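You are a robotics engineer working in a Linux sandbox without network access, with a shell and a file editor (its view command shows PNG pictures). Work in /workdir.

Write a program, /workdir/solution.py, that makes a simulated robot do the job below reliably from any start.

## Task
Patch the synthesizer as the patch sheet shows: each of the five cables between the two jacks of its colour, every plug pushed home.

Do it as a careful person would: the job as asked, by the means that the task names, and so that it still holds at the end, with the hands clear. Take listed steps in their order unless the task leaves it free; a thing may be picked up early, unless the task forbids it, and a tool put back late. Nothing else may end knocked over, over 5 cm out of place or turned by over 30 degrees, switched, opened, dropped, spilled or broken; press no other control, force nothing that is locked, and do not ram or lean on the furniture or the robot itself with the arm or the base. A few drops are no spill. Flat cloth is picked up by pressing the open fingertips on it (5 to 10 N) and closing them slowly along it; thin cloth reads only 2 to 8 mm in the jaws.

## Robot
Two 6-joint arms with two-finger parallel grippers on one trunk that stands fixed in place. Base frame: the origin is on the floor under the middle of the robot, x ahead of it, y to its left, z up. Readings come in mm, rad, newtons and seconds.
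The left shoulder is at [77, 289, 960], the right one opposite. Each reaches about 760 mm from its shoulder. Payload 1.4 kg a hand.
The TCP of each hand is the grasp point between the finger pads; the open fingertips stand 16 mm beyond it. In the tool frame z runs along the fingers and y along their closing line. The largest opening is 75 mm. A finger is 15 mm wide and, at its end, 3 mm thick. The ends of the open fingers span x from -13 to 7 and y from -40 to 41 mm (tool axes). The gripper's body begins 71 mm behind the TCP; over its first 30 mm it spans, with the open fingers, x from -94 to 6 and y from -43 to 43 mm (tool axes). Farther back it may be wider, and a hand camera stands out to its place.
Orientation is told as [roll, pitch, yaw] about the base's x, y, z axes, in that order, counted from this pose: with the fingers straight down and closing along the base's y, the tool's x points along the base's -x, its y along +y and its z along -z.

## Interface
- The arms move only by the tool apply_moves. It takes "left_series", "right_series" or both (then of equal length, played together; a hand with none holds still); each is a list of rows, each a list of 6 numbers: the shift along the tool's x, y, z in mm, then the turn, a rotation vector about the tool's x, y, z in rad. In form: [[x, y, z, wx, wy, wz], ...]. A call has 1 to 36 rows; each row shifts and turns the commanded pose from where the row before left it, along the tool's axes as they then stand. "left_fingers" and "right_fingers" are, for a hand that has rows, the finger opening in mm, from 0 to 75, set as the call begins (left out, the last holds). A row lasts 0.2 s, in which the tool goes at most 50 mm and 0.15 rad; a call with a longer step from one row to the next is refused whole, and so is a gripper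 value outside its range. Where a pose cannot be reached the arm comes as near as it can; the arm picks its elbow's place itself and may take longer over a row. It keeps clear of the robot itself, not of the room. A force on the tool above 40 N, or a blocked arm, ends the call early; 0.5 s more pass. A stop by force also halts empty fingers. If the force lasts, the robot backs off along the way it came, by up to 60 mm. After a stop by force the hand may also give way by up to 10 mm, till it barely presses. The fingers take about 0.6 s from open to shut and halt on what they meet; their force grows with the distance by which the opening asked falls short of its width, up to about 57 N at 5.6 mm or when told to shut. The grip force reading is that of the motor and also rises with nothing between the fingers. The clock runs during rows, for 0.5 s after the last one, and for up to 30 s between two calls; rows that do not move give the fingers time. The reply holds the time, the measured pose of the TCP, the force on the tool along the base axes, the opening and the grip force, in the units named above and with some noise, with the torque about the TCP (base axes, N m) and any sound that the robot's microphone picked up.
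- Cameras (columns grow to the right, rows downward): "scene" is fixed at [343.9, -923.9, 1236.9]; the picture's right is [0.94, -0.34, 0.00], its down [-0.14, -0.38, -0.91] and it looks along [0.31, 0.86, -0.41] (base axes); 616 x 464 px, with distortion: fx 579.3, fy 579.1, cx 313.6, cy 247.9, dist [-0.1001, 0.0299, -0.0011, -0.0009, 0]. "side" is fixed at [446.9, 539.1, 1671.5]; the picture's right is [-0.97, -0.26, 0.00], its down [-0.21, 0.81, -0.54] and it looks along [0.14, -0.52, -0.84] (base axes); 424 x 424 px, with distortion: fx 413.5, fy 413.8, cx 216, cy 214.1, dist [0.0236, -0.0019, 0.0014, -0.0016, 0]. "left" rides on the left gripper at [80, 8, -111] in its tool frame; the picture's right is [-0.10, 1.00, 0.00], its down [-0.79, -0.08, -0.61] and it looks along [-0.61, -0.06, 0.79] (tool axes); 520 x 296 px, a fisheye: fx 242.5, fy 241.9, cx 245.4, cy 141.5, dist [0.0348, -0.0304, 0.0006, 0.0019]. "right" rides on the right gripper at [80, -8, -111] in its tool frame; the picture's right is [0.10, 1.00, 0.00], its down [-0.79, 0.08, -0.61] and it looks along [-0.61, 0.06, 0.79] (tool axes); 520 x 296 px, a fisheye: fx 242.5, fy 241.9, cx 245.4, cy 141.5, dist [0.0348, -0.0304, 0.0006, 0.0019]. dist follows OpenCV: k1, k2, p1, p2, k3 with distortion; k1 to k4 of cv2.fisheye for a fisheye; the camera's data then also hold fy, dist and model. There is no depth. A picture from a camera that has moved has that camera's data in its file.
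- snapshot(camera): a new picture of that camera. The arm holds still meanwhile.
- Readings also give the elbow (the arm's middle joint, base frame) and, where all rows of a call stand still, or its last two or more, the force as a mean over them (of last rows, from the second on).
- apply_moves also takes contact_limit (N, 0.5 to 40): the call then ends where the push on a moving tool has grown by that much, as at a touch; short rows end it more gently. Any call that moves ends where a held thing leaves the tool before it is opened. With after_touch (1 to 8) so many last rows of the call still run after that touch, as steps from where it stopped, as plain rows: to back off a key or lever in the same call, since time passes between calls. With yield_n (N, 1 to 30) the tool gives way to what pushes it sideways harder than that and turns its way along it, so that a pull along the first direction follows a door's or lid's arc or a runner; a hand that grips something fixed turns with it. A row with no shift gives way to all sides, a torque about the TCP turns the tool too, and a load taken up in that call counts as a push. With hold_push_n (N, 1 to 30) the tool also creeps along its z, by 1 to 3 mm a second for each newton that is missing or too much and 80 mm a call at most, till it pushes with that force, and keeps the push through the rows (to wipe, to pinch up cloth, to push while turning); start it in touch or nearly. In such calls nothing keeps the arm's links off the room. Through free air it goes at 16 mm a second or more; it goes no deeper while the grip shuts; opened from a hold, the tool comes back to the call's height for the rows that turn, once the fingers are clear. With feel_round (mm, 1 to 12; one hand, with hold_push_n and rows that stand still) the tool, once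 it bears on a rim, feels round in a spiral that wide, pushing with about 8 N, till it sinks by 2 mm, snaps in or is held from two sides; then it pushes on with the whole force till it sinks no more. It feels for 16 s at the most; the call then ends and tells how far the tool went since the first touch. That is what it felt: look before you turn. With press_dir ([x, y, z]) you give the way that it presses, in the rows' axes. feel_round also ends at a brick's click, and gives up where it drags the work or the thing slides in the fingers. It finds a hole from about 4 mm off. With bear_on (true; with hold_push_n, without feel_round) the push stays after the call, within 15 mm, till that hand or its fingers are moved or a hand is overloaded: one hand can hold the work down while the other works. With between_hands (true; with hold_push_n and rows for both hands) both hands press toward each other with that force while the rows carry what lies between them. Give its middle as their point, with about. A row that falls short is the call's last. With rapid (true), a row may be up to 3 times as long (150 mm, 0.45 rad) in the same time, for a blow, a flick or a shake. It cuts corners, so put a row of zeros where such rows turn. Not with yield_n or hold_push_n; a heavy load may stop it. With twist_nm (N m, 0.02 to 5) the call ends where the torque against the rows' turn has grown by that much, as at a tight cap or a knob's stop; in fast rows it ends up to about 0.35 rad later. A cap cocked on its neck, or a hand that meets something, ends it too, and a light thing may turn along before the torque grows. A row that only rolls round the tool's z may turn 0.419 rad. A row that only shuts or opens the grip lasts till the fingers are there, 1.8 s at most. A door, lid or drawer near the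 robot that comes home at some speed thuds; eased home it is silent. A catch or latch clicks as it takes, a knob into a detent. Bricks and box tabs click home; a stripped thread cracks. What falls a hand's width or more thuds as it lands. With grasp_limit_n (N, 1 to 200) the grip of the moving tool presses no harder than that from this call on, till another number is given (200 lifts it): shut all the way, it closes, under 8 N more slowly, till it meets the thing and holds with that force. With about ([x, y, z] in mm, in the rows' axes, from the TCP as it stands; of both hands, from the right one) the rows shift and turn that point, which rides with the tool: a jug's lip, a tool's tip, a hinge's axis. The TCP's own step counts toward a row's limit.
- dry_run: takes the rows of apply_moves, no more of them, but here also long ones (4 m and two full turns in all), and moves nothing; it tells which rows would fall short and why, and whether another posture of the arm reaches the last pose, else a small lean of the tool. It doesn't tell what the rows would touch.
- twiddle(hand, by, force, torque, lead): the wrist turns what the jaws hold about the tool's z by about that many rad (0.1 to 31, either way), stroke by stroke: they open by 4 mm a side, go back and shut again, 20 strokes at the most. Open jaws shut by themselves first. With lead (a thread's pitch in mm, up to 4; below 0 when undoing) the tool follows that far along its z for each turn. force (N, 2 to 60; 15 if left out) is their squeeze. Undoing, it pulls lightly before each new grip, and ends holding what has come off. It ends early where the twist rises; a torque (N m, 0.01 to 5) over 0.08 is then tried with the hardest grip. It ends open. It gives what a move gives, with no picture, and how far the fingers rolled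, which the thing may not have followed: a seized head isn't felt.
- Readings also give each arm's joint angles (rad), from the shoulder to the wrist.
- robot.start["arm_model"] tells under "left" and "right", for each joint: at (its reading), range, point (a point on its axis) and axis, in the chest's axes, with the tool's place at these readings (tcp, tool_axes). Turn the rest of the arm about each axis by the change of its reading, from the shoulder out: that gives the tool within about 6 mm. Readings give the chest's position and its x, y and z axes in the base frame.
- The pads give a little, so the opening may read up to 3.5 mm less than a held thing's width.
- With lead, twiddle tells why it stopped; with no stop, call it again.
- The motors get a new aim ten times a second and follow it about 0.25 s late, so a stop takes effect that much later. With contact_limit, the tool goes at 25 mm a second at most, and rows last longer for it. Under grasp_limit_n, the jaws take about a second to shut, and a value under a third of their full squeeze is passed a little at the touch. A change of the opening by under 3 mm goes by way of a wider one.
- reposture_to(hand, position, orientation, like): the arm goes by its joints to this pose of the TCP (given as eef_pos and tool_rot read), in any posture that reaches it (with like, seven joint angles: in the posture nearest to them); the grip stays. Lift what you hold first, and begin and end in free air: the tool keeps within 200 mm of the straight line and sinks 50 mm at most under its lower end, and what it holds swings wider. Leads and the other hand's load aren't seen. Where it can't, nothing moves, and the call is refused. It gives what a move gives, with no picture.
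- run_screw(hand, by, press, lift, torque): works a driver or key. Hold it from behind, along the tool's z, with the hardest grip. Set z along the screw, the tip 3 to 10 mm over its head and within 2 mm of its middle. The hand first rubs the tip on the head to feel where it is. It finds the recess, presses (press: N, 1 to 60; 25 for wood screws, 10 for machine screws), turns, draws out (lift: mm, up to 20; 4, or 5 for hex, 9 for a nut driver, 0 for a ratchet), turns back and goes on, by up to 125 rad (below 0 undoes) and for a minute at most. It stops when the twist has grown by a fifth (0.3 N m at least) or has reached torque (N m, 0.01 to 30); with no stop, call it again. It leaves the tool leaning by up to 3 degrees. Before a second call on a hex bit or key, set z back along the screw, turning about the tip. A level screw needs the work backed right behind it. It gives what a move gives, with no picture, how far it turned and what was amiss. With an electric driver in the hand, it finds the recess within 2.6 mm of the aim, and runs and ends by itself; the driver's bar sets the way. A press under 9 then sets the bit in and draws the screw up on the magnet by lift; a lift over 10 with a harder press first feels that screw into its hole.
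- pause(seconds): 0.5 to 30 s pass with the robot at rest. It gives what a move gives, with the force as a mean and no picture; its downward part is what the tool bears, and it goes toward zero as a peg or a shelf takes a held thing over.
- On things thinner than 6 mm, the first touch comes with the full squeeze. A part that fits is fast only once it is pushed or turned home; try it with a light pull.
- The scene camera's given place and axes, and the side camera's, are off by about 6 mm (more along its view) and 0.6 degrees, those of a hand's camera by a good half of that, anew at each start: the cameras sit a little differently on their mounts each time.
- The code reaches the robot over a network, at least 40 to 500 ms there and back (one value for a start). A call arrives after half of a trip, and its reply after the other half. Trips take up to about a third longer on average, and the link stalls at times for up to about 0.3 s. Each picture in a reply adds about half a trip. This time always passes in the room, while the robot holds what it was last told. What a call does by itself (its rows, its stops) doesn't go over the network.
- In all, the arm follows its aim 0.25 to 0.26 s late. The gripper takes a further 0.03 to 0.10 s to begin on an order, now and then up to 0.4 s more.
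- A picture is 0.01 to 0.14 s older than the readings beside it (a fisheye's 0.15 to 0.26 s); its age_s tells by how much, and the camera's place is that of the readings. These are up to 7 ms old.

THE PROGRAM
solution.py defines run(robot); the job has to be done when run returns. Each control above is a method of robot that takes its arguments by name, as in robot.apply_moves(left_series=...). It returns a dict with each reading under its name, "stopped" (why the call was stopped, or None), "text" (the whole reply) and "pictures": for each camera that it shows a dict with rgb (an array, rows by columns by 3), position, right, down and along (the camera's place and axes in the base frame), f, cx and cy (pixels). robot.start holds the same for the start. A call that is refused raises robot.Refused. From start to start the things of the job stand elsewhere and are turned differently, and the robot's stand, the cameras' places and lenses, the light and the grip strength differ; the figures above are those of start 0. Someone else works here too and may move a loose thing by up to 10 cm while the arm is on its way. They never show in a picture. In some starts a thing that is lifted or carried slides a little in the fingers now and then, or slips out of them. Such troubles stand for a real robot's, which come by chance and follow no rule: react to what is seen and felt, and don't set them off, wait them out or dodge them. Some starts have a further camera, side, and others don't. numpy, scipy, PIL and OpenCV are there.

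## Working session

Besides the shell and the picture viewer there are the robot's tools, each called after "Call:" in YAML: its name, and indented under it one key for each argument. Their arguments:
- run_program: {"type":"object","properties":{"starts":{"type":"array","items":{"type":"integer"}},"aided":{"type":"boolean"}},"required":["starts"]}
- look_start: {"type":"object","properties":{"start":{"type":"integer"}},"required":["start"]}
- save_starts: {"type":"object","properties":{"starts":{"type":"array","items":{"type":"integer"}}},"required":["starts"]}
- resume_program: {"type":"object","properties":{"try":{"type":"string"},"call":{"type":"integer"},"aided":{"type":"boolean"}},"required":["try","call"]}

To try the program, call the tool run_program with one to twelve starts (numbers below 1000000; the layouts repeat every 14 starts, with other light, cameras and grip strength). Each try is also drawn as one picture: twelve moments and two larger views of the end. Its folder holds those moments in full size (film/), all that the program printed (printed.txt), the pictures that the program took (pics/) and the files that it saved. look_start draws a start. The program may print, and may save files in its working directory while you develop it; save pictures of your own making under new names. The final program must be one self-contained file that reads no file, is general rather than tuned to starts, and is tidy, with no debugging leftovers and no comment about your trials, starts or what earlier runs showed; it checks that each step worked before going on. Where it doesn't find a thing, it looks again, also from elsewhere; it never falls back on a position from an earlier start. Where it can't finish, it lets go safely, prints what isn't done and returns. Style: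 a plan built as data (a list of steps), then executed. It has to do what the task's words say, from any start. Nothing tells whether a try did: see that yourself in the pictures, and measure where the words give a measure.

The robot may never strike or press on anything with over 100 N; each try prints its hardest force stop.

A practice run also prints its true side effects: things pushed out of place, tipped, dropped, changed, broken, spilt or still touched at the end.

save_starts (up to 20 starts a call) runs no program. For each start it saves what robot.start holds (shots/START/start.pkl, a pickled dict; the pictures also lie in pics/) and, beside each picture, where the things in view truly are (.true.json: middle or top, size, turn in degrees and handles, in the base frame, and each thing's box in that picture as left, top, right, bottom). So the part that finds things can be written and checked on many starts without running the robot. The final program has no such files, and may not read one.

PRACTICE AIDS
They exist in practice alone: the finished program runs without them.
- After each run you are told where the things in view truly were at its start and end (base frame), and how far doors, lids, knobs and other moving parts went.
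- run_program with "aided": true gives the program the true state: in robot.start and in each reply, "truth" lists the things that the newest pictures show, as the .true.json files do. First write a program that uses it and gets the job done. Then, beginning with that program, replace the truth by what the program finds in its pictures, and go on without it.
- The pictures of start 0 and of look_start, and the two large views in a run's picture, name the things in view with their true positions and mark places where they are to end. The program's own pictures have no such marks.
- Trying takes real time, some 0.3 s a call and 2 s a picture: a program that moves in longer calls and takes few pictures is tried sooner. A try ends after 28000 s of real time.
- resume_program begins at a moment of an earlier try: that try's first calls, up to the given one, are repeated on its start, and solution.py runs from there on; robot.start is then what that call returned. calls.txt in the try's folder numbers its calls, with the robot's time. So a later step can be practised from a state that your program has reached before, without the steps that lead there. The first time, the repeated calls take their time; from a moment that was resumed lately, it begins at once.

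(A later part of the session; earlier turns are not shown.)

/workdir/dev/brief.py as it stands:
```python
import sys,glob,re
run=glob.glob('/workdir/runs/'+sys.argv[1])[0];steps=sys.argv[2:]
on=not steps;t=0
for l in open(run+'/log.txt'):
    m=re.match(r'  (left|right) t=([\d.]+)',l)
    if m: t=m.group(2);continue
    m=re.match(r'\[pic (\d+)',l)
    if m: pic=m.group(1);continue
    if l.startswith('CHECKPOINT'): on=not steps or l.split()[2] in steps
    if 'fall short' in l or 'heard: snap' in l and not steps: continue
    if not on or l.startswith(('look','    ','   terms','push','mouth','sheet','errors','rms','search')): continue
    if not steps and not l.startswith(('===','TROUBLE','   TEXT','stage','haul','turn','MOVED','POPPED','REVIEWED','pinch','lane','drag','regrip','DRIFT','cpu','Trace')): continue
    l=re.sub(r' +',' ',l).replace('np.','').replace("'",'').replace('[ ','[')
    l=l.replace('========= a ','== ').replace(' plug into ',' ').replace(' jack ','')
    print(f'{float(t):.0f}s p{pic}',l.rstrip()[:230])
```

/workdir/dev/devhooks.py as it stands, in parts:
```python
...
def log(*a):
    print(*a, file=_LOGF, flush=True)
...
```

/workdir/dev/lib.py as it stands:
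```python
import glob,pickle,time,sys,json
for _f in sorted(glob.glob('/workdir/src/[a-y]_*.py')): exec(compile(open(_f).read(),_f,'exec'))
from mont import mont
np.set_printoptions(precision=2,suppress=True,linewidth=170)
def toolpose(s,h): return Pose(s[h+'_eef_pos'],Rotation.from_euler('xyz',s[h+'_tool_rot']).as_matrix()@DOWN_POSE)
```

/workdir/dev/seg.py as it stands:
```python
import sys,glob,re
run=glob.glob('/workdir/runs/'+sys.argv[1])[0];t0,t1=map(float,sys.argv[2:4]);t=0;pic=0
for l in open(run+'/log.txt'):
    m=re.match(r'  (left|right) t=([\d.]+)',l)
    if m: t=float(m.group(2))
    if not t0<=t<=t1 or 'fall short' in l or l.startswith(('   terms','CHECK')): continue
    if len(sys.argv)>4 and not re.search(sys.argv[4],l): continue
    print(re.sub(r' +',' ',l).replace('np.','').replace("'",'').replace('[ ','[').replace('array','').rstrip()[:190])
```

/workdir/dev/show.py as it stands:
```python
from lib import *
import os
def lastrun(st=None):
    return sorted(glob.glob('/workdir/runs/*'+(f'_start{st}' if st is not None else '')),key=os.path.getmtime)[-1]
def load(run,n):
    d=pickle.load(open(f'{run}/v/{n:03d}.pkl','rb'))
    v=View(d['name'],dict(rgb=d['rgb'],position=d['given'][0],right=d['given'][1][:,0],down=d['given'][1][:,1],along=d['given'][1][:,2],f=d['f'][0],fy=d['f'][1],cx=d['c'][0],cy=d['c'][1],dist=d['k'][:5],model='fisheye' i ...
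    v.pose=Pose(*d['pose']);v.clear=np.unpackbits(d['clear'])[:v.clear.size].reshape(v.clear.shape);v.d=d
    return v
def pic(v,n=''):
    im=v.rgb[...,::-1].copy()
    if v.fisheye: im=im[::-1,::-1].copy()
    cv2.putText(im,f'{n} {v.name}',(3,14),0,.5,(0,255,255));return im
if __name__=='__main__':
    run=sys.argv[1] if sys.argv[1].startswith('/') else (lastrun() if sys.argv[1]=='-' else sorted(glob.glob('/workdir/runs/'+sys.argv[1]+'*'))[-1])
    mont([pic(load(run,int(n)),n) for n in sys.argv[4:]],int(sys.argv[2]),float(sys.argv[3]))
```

```bash
cd /workdir; python dev/seg.py 028_start3018 1409 1935 'LYING|grasp|refit|set down|TROUBLE|=====|relay|stage|haul|mouth|hold \[|no view|PIN|enter|brush|SWEEP|DRAPE|cheapest' | cut -c1-200 | head -70; python dev/seg.py 028_start3018 695 1040 'LYING|grasp|TROUBLE|=====|relay|stage|haul|mouth|hold \[|no view|PIN|enter|SWEEP|DRAPE|push|gap|pull' | cut -c1-160 | grep -v " t=" | head -80
```

```text
========= a red plug into OUT jack 2
LYING red [[-50.5 311.5 -45.5] head -1 rise 0 ev 1.7, [-51.1 355. -45.5] head -1 rise 0 ev 1.7] TRUE []
grasp left lean 130 roll 0 skew 0 bite 6.0 direct False cost 9.5 room 36.1 open 28.0 deeper 0.0 clutter 4/335
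grasp left lean 140 roll 5 skew 0 bite 5.3 direct False cost 9.7 room 26.9 open 28.0 deeper 0.0 clutter 0/317
 cheapest 5.1
relay left at [-34.5 54.6 196.8] back [-0.4 0.9 -0. ] to 60 helper lean 150 turn 90 q [-28. -5. 142. -25. 49. -97.] [9. 11. 128. -23. -55. -76.] [38. 49. 49. 30. 40. 2.] cost 5.1 of 18
 cheapest 7.1
relay left at [-44.3 48.5 237.6] back [-0.1 1. -0.1] to 60 helper lean 135 turn 165 q [-24. -13. 140. -22. 36. -87.] [9. 22. 98. 23. -71. -47.] [32. 56. 66. -36. 67. 103.] cost 7.1 of 5
refit by [1.4 2.9 -1.4] turn 2 evidence 0.49 [1. 0.9 0. 0.9]
set down off by [-4. 2. -2.9 0.1 1.1 0. ]
 left t=1451.2 rows=7 at=[647.3 363.1 757.7] err=[3.6 2.5 5.3] F=[-2.6 0.1 4. ] w=11.0 {grasp_limit_n: 10, left_fingers: 0.0} g=9.1
 left t=1452.9 rows=5 at=[630.3 379.7 789.8] err=[0.1 1.4 -1.4] F=[1. 0. -1.4] w=10.6 {grasp_limit_n: 200} g=45.0
 right t=1475.7 rows=5 at=[476.8 163.9 991. ] err=[2.2 -0.6 2.8] F=[-2.7 -2.1 -0.1] w=2.3 {grasp_limit_n: 200, right_fingers: 0.0} g=50.7
PIN -3.5 2.3
 left t=1477.7 rows=5 at=[478.9 194.2 995.6] err=[1.2 0.2 -1.2] F=[0. 0.4 0.9] w=19.8 {grasp_limit_n: 200, left_fingers: 20.0} g=0.0
 left t=1485.0 rows=5 at=[482.1 205.6 993.8] err=[-0.3 0.8 0.2] F=[-0.3 1.2 0.9] w=10.6 {grasp_limit_n: 200, left_fingers: 0.0} g=50.9
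 right t=1487.0 rows=5 at=[478.4 164. 990.9] err=[3.8 -0.4 2.6] F=[-3.4 -2.3 -0.7] w=20.1 {grasp_limit_n: 200, right_fingers: 20.0} g=0.0
mouth turn 14.999999999999998 1.2843599528382954
brushing route 12
hold [23.6 1.1 26.3] was [28. 0. 25.8] lean 60.3 side -0.0 [True_] from [170.3 -179.4 158.5]
hold [24.6 1.6 26. ] was [23.6 1.1 26.3] lean 61.9 side -0.5 [True_, True_] from [-103.8 -249.5 182.4]
hold [22.6 0.7 26.6] was [24.6 1.6 26. ] lean 59.4 side 0.1 [True_, True_] from [-95.9 -270.9 158.7]
hold [22.9 0.9 25.7] was [22.6 0.7 26.6] lean 61.1 side -0.1 [True_, False_] from [-121.5 -259.2 151.8]
enter tip [0.3 0.6 -7.3] [1.7 0.1 3.4]
 left t=1553.0 rows=5 at=[504.9 159.2 823.5] err=[0.1 0.6 -0. ] F=[1.3 -0.7 -1.1] w=15.6 {grasp_limit_n: 200, left_fingers: 16.0} g=0.2
 left t=1557.7 rows=5 at=[504.6 158.3 826.7] err=[-0.2 1. 0.8] F=[-0.4 -1. 1.6] w=10.3 {grasp_limit_n: 200, left_fingers: 0.0} g=51.3
 left t=1565.9 rows=5 at=[503.7 157.5 820.6] err=[-0.5 -0.9 0.3] F=[-0.2 0.9 -2. ] w=20.5 {grasp_limit_n: 200, left_fingers: 20.0} g=0.0
========= a red plug into IN jack 3
LYING red [] TRUE []
LYING red [] TRUE []
LYING red [] TRUE []
LYING red [] TRUE []
LYING red [] TRUE []
LYING red [] TRUE []
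LYING red [] TRUE []
LYING red [] TRUE []
LYING red [] TRUE []
LYING red [] TRUE []
 left t=1774.0 rows=5 at=[506.5 158.5 821.4] err=[-0.3 0.2 -0.6] F=[-2.3 1.9 1.4] w=10.6 {grasp_limit_n: 200, left_fingers: 0.0} g=51.2
 cheapest 6.7
haul left at [1.7 -360.7 -40.9] heading 45 rise 20 roll 0 lean 60 room 47 other [-47.7 -311.3] cost 6.7
set down off by [0.1 0.5 6.5 -0.2 0.7 0. ]
 left t=1827.2 rows=5 at=[219.1 -158.4 774.8] err=[-0.8 -0.1 4.6] F=[0.9 -0.4 0.8] w=19.4 {grasp_limit_n: 200, left_fingers: 20.0} g=0.3
========= a red plug into IN jack 3
LYING red [[2.6 -351.9 -45.5] head 19 rise 0 ev 1.8, [-69. -320.2 -45.4] head 70 rise -0 ev 1.8] TRUE []
grasp right lean 65 roll 0 skew 0 bite 6.0 direct True cost 2.5 room 20.8 open 28.0 deeper 0.0 clutter 1/42
grasp left lean 70 roll 0 skew 0 bite 6.0 direct True cost 1.8 room 14.1 open 28.0 deeper 0.1 clutter 0/30
brushing route 22
refit by [-2.8 -2.9 1.4] turn 0 evidence 0.96 [1. 1. 0. 1.]
set down off by [0.9 0.6 3.6 0.2 0.8 0. ]
 left t=1867.7 rows=7 at=[197.2 -79.9 766.4] err=[-0.6 -4. 8.3] F=[1.3 2.1 6.4] w=10.6 {grasp_limit_n: 10, left_fingers: 0.0} g=21.2
 left t=1869.5 rows=5 at=[205.2 -77.3 804.1] err=[-1. -2.7 3. ] F=[-0.1 -0.3 -2. ] w=10.6 {grasp_limit_n: 200} g=45.1
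mouth turn 0.0 1.2570441054184986
brushing route 22
hold [31.4 0.8 19.5] was [29.3 0. 20.1] lean 74.4 side -0.8 [True_] from [-88.7 -250.4 141.6]
hold [30.5 0.4 18.8] was [31.4 0.8 19.5] lean 75.9 side 0.4 [True_, True_] from [156.1 -205.8 156.7]
no view 0.6
enter tip [-0.7 0.4 -6.7] [-0.5 0.4 3.5]
 left t=1917.4 rows=5 at=[440.8 158.8 825.2] err=[0.5 -0.3 1.1] F=[0.3 0.1 -2.1] w=15.6 {grasp_limit_n: 200, left_fingers: 16.0} g=0.1
 left t=1922.4 rows=5 at=[440.9 159.2 826.8] err=[-0.6 -0.1 1. ] F=[-1.2 0.4 2.3] w=10.6 {grasp_limit_n: 200, left_fingers: 0.0} g=51.3
 left t=1930.5 rows=5 at=[441.2 159. 821.8] err=[0.5 -0.1 1.6] F=[0.7 0.1 -2.9] w=19.4 {grasp_limit_n: 200, left_fingers: 20.0} g=0.0
========= a purple plug into IN jack 6
LYING purple [[67.2 -270.3 -45.4] head -33 rise 0 ev 1.8, [43.7 -345.2 -45.5] head -41 rise 0 ev 1.7] TRUE []
grasp right lean 60 roll 0 skew 0 bite 6.0 direct True cost 2.2 room 11.2 open 28.0 deeper 0.1 clutter 0/75
grasp right lean 60 roll 0 skew 0 bite 6.0 direct True cost 2.2 room 11.2 open 28.0 deeper 0.1 clutter 0/39
mouth turn 14.999999999999998 1.8341631170990331
hold [32.5 0.5 32.2] was [27. 0. 26.2] lean 58.0 side 0.6 [True_] from [-222.4 52.1 130.7]
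hold [32.4 -0.7 32.9] was [32.5 0.5 32.2] lean 59.1 side 0.3 [True_, True_] from [-112.6 170.7 128.7]
SWEEP [0.4 -0.9 0. ] 5 [-0.3 -0.7 0. ] 151
mouth turn 14.999999999999998 1.823374285561865
hold [32.8 -1.1 33.2] was [32.4 -0.7 32.9] lean 61.4 side 0.7 [True_] from [-216.6 53.4 125.7]
hold [32.8 -1. 32.9] was [32.8 -1.1 33.2] lean 61.5 side 1.1 [True_, True_] from [-108.1 169. 128.2]
hold [33.5 -0.8 33.1] was [32.8 -1. 32.9] lean 62.2 side 0.3 [True_, True_] from [-107.5 169.2 127.7]
enter tip [1.1 0. -8. ] [-0.1 1.4 3.2]
push 5 tip [1.6 -0.4 -9.7] [-0.5 -1.3 5.3] 0
push 5 tip [3.9 -0.8 -9.8] [-1.3 -2.4 3.3] 0
push 8 tip [4.4 -1.5 -11.9] [-0.5 0.4 6.9] 0
push 11 tip [4.2 -1.2 -13.7] [-0.9 1.6 8.4] 0
push 14 tip [3.9 -1.3 -15.2] [-1.5 -2.7 12.5] 0
push 17 tip [3.8 -1.3 -16.2] [-2.1 2.6 15.1] 0
push 5 tip [7.6 -3.2 -10.9] [-1.2 1.5 5.8] 0
push 8 tip [7.6 -3.1 -12.5] [-3.2 3.5 10.1] 0
push 11 tip [7.1 -3.3 -13.7] [-4.2 0.4 11.7] 0
push 14 tip [7. -3.1 -14.6] [-2.2 1.9 15.8] 0
push 17 tip [6.2 -3. -15.5] [-3.1 0. 18.1] 0
push 5 tip [10.7 -4.7 -11.3] [-1.7 -0.5 4.4] 0
push 8 tip [9.7 -4.3 -12.7] [-2.2 -0.6 9.3] 0
push 11 tip [9.9 -4.2 -13.6] [-2.7 0.4 12.2] 0
push 14 tip [9.6 -4.1 -14.8] [-2.6 1.6 15.9] 0
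push 17 tip [9.5 -4.1 -15.5] [-4.1 0.7 18.7] 0
push 20 tip [9.7 -4.5 -16.3] [-4.1 3.1 20.9] 0
gap (IN, 5) 4.3 evidence 1.66 of 2
gap (IN, 5) 4.5 evidence 1.51 of 3
gap (IN, 5) 4.0 evidence 1.81 of 4
TROUBLE the plug does not go home
========= a purple plug into IN jack 6
gap (IN, 5) 4.1 evidence 1.65 of 2
gap (IN, 5) 4.5 evidence 1.89 of 3
gap (IN, 5) 4.1 evidence 1.73 of 4
pull 6 [11.9 -9.3 30.4] [-1.1 0.1 1. ] 10.6
mouth turn 0.0 0.8914919853404265
hold [30.9 0.4 27. ] was [27. 0. 27.6] lean 63.7 side -0.4 [True_] from [-80.6 -299. 113.6]
hold [29.6 1.9 26.8] was [30.9 0.4 27. ] lean 63.1 side -1.3 [True_, True_] from [82.7 -273.9 119.4]
hold [30. 1.3 26.9] was [29.6 1.9 26.8] lean 63.0 side -0.2 [True_, True_] from [82.8 -274. 119.2]
hold [30.1 2.2 26.9] was [30. 1.3 26.9] lean 63.5 side -0.3 [True_, True_] from [82.8 -274. 119.3]
hold [29.9 1.8 26.7] was [30.1 2.2 26.9] lean 63.6 side -0.3 [True_, True_] from [82.8 -274. 119.3]
enter tip [-0.2 1. -9.3] [-2.5 1.7 7.2]
push 5 tip [-0.8 1.2 -11.1] [-4. 3.6 7.9] 0
push 5 tip [-0.3 2.7 -10.9] [-0.6 -0.4 5. ] 0
push 8 tip [-1. 2.8 -13.6] [-2.6 1.6 10.2] 0
push 11 tip [-2.6 4. -18.5] [1. -2.6 8.2] 1
```

```bash
cd /workdir; python dev/show.py 028_start3018 3 1.25 62 63 64 65 66 67 105 110 124
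```

```text
(no output)
```

View /workdir/dev/m.png

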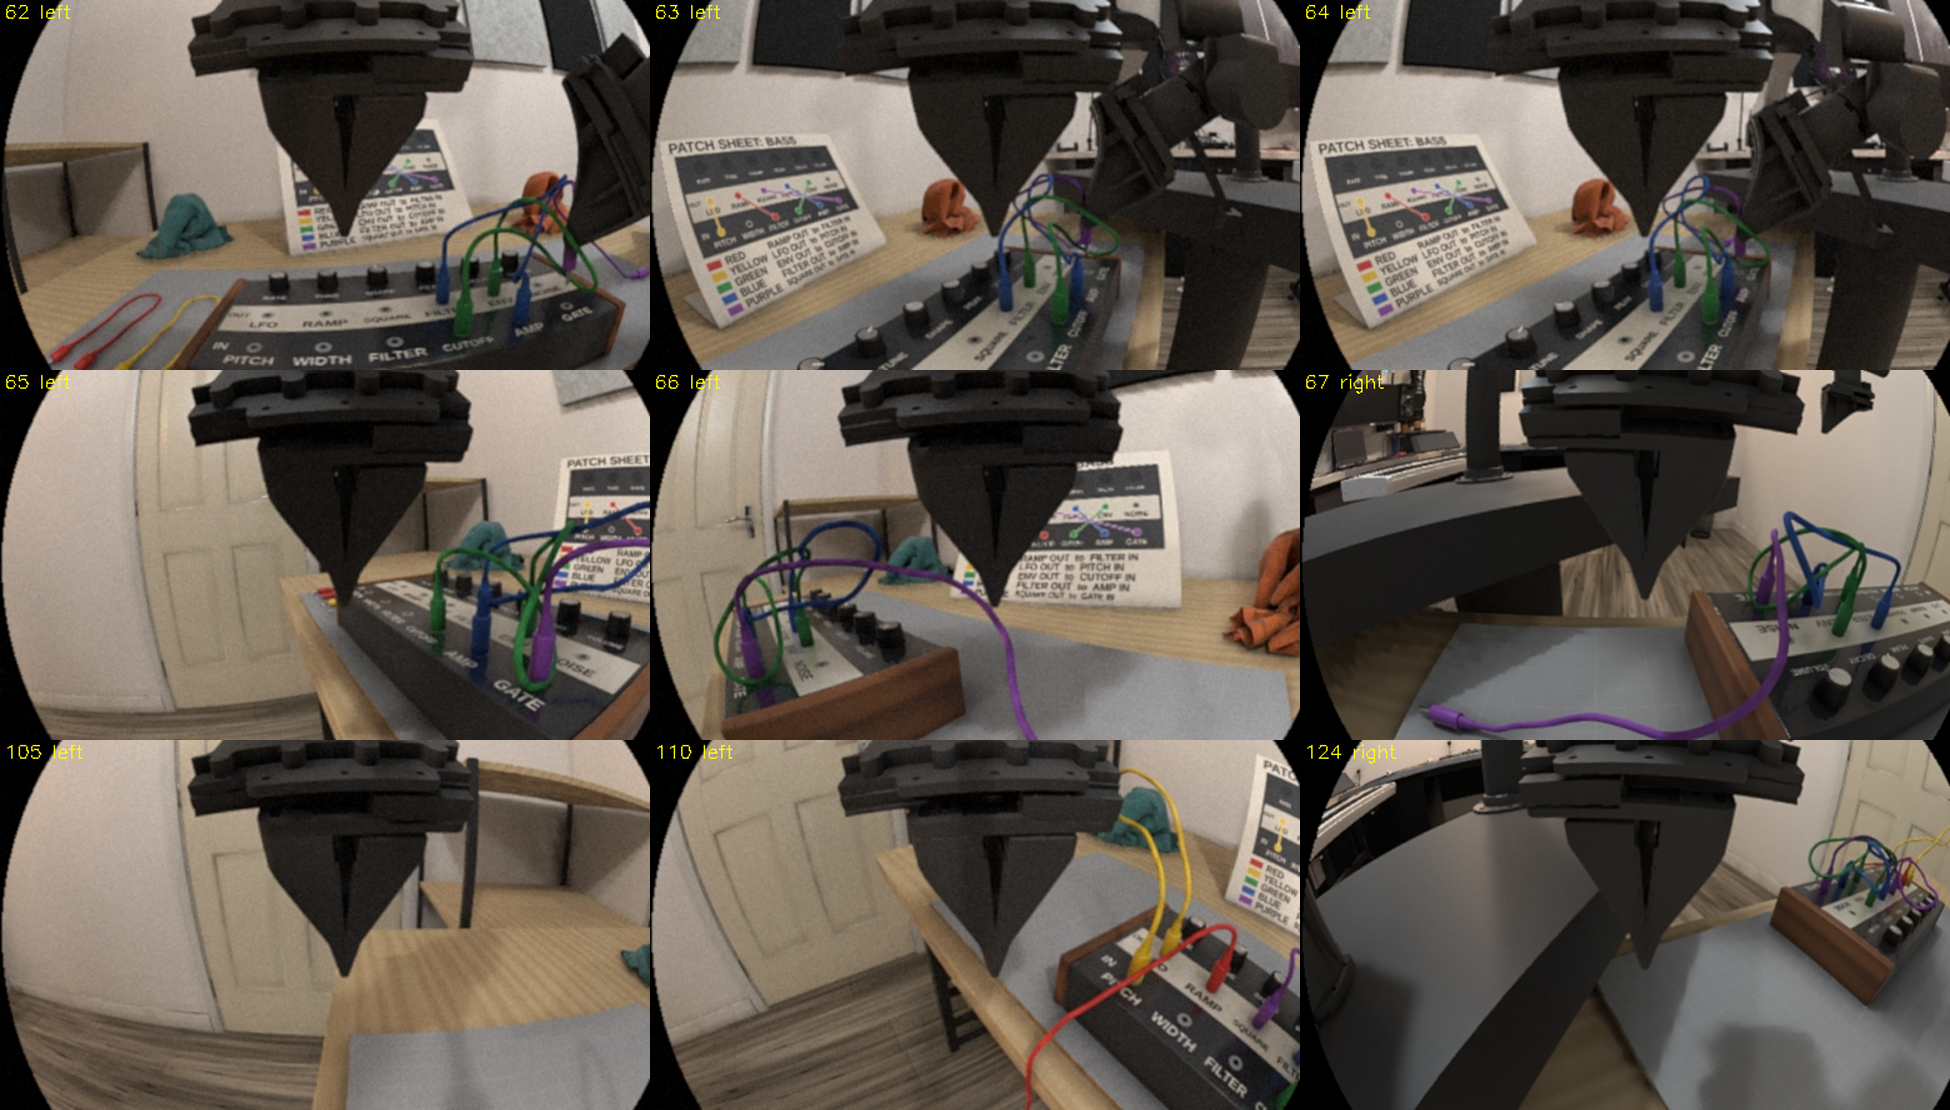

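```bash
cd /workdir; for s in 3010 3012 3014 3017 3019 3020 3021 3023; do echo "--- $s"; python dev/brief.py 028_start$s | grep -v "regrip\|haul" | cut -c1-130 | tr '\n' '|' | sed 's/ p[0-9]* / /g' | cut -c1-1500; echo; done; cat > dev/t7.py <<'E'
import glob,re
for f in sorted(glob.glob('runs/02[678]_*/log.txt')):
    run=best=0; prev=''
    for l in open(f):
        if l.startswith('look'):
            run = run+1 if 'None' in l else 0
        elif l.startswith('DRIFT'): run+=1
        best=max(best,run)
    print(f[5:18],best,end='; ')
E
python dev/t7.py
```

```text
--- 3010
108s ========= the purple cable out from behind the synthesizer|146s drag left from [178.1 89.6 -51.5] to [146.5 150.9 -51.5] tilt 50 roll 29 upright 0 of 1|162s ========= the purple cable out from behind the synthesizer|201s pinch left at [169.1 142.6 -51.5] tilt 44 yaw -29 cost 2.0 room 13|201s lane [array([12., -96.]), array([-58., -96.])] heading 90 yaw -11|244s ========= the purple cable out from behind the synthesizer|321s ========= the purple cable out from behind the synthesizer|329s DRIFT (float64(5.23648198756304), float64(4.324150112527946)) 43|339s == green OUT5|429s == blue IN5|520s == blue OUT4|601s == green IN4|692s == purple IN6|811s == purple OUT3|819s DRIFT (float64(6.3289330982409115), float64(5.222695737666133)) 11|952s == yellow OUT1|1047s == yellow IN1|1127s == red OUT2|1212s == red IN3|1290s == look at all plugs|1339s REVIEWED [] {(IN, 0): float64(1.0474591665595199), (IN, 2): float64(-1.1187428571670353), (IN, 3): float64(0.2565424871|1347s cpu 205.88179134199999|

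--- 3012
86s ========= the purple cable out from behind the synthesizer|163s ========= the purple cable out from behind the synthesizer|179s == green OUT5|249s == blue IN5|327s == blue OUT4|398s == green IN4|485s == purple IN6|639s == purple OUT3|728s == yellow OUT1|811s == yellow IN1|903s == red OUT2|979s == red IN3|1074s == look at all plugs|1103s REVIEWED [] {(IN, 0): float64(0.031708517911397394), (IN, 2): float64(-0.5075101177045553), (IN, 3): float64(-1.7831009|1109s cpu 176.49344937200001|

--- 3014
88s ========= the purple cable out from behind the synthesizer|122s pinch left at [187.5 106.2 -51.5] tilt 52 yaw -35 cost 3.8 room 4|122s lane [array([12., -72.]), array([-58., -72.])] heading 90 yaw -8|122s drag left from [178.4 90.5 -51.5] to [139.1 181.4 -51.5] tilt 54 roll 16 upright 0.3 of 1|137s ========= the purple cable out from behind the synthesizer|169s pinch left at [138.6 187.7 -51.5] tilt 32 yaw -7 cost 1.9 room 12|169s lane [array([-58., 72.]), array([12., 72.])] heading -90 yaw -6|206s ========= the purple cable out from behind the synthesizer|281s ========= the purple cable out from behind the synthesizer|299s == green OUT5|376s == blue IN5|458s == blue OUT4|542s == green IN4|622s == purple IN6|749s == purple OUT3|838s == yellow OUT1|916s == yellow IN1|996s == red OUT2|1088s == red IN3|1166s == look at all plugs|1198s REVIEWED [] {(IN, 0): float64(-0.7725387839758469), (IN, 2): float64(-0.3832082574040214), (IN, 3): float64(-0.98035465|1205s cpu 202.50562043600002|

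--- 3017
93s ========= the purple cable out from behind the synthesizer|126s drag left from [181.3 90.9 -51.5] to [140.9 181.3 -51.5] tilt 54 roll 31 upright 0.3 of 1|142s ========= the purple cable out from behind the synthesizer|220s ========= the purple cable out from behind the synthesizer|233s == green OUT5|304s == blue IN5|392s == blue OUT4|475s == green IN4|563s == purple IN6|698s == purple OUT3|789s == yellow OUT1|863s == yellow IN1|943s == red OUT2|1020s == red IN3|1094s == look at all plugs|1126s REVIEWED [] {(IN, 0): float64(0.053650232155973754), (IN, 2): float64(0.35246719767269497), (IN, 3): float64(-1.8476933|1132s cpu 174.129825415|

--- 3019
98s ========= the purple cable out from behind the synthesizer|132s drag left from [183.8 92.2 -51.5] to [143.7 182.7 -51.5] tilt 50 roll 29 upright 0 of 1|148s ========= the purple cable out from behind the synthesizer|185s pinch left at [135.8 191.8 -51.5] tilt 32 yaw 1 cost 1.6 room 14|185s lane [array([-58., 72.]), array([12., 72.])] heading -90 yaw -6|225s ========= the purple cable out from behind the synthesizer|302s ========= the purple cable out from behind the synthesizer|316s == green OUT5|405s == blue IN5|482s == blue OUT4|555s == green IN4|657s == purple IN6|827s == purple OUT3|1007s == yellow OUT1|1095s == yellow IN1|1173s == red OUT2|1269s == red IN3|1375s == look at all plugs|1406s REVIEWED [] {(IN, 0): float64(-0.2276932844164321), (IN, 2): float64(-0.6829504678328249), (IN, 3): float64(0.677817592|1412s cpu 205.610285448|

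--- 3020
96s ========= the purple cable out from behind the synthesizer|137s pinch left at [188.9 104. -51.5] tilt 48 yaw -41 cost 2.4 room 17|137s lane [array([-58., 72.]), array([12., 72.])] heading -90 yaw 3|137s drag left from [179.9 89.7 -51.5] to [145.2 149.3 -51.5] tilt 54 roll 0 upright 0.3 of 1|158s ========= the purple cable out from behind the synthesizer|252s ========= the purple cable out from behind the synthesizer|341s ========= the purple cable out from behind the synthesizer|364s == green OUT5|454s == blue IN5|532s == blue OUT4|610s == green IN4|684s == purple IN6|780s == purple OUT3|871s == yellow OUT1|958s == yellow IN1|1045s == red OUT2|1136s == red IN3|1238s == look at all plugs|1288s REVIEWED [] {(IN, 0): float64(-0.10977777959385548), (IN, 2): float64(-0.3537384883127288), (IN, 3): float64(1.22903134|1297s cpu 213.515722073|

--- 3021
94s ========= the purple cable out from behind the synthesizer|186s ========= the purple cable out from behind the synthesizer|199s == green OUT5|279s == blue IN5|376s == blue OUT4|474s == green IN4|631s == purple IN6|813s == purple OUT3|963s == yellow OUT1|1070s == yellow IN1|1228s == red OUT2|1322s == red IN3|1415s == look at all plugs|1453s REVIEWED [] {(IN, 0): float64(0.3939391280758855), (IN, 2): float64(0.8257633881505626), (IN, 3): float64(-0.0612095911|1460s cpu 196.41961991399998|

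--- 3023
86s ========= the purple cable out from behind the synthesizer|124s drag left from [174.4 88.1 -51.5] to [181.8 156.7 -51.5] tilt 60 roll 34 upright 0 of 10|140s ========= the purple cable out from behind the synthesizer|197s  TEXT [heard: thud, stopped in row 17 (right hand): the held thing left the tool; the commanded pose is now the measured |201s TROUBLE the right arm was stopped: stopped in row 17 (right hand): the held thing left the tool; the commanded pose is no|209s ========= the purple cable out from behind the synthesizer|220s == green OUT5|281s == blue IN5|359s == blue OUT4|426s == green IN4|499s == purple IN6|570s == purple OUT3|576s DRIFT (float64(173.6240461346384), float64(40.05351863621968)) 6|685s == yellow OUT1|768s == yellow IN1|850s == red OUT2|947s == red IN3|1021s == look at all plugs|1079s REVIEWED [] {(IN, 0): float64(1.5230034030187198), (IN, 2): float64(-0.9872805617665108), (IN, 3): float64(-1.9655288983|1086s cpu 172.767791097|

026_start1008 1; 026_start1009 0; 026_start1011 0; 026_start1012 0; 026_start1014 2; 026_start1016 3; 026_start1017 0; 026_start1019 1; 026_start1020 1; 026_start1021 1; 026_start1030 162; 026_start1034 1; 027_start2003 1; 027_start2004 1; 027_start2005 2; 027_start2007 49; 027_start2008 1; 027_start2009 1; 027_start2010 1; 027_start2012 1; 027_start2014 1; 027_start2015 0; 027_start2024 1; 027_start2028 1; 028_start3010 1; 028_start3012 0; 028_start3013 0; 028_start3014 0; 028_start3015 0; 028_start3017 1; 028_start3018 1; 028_start3019 0; 028_start3020 1; 028_start3021 1; 028_start3022 36; 028_start3023 1; 
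```

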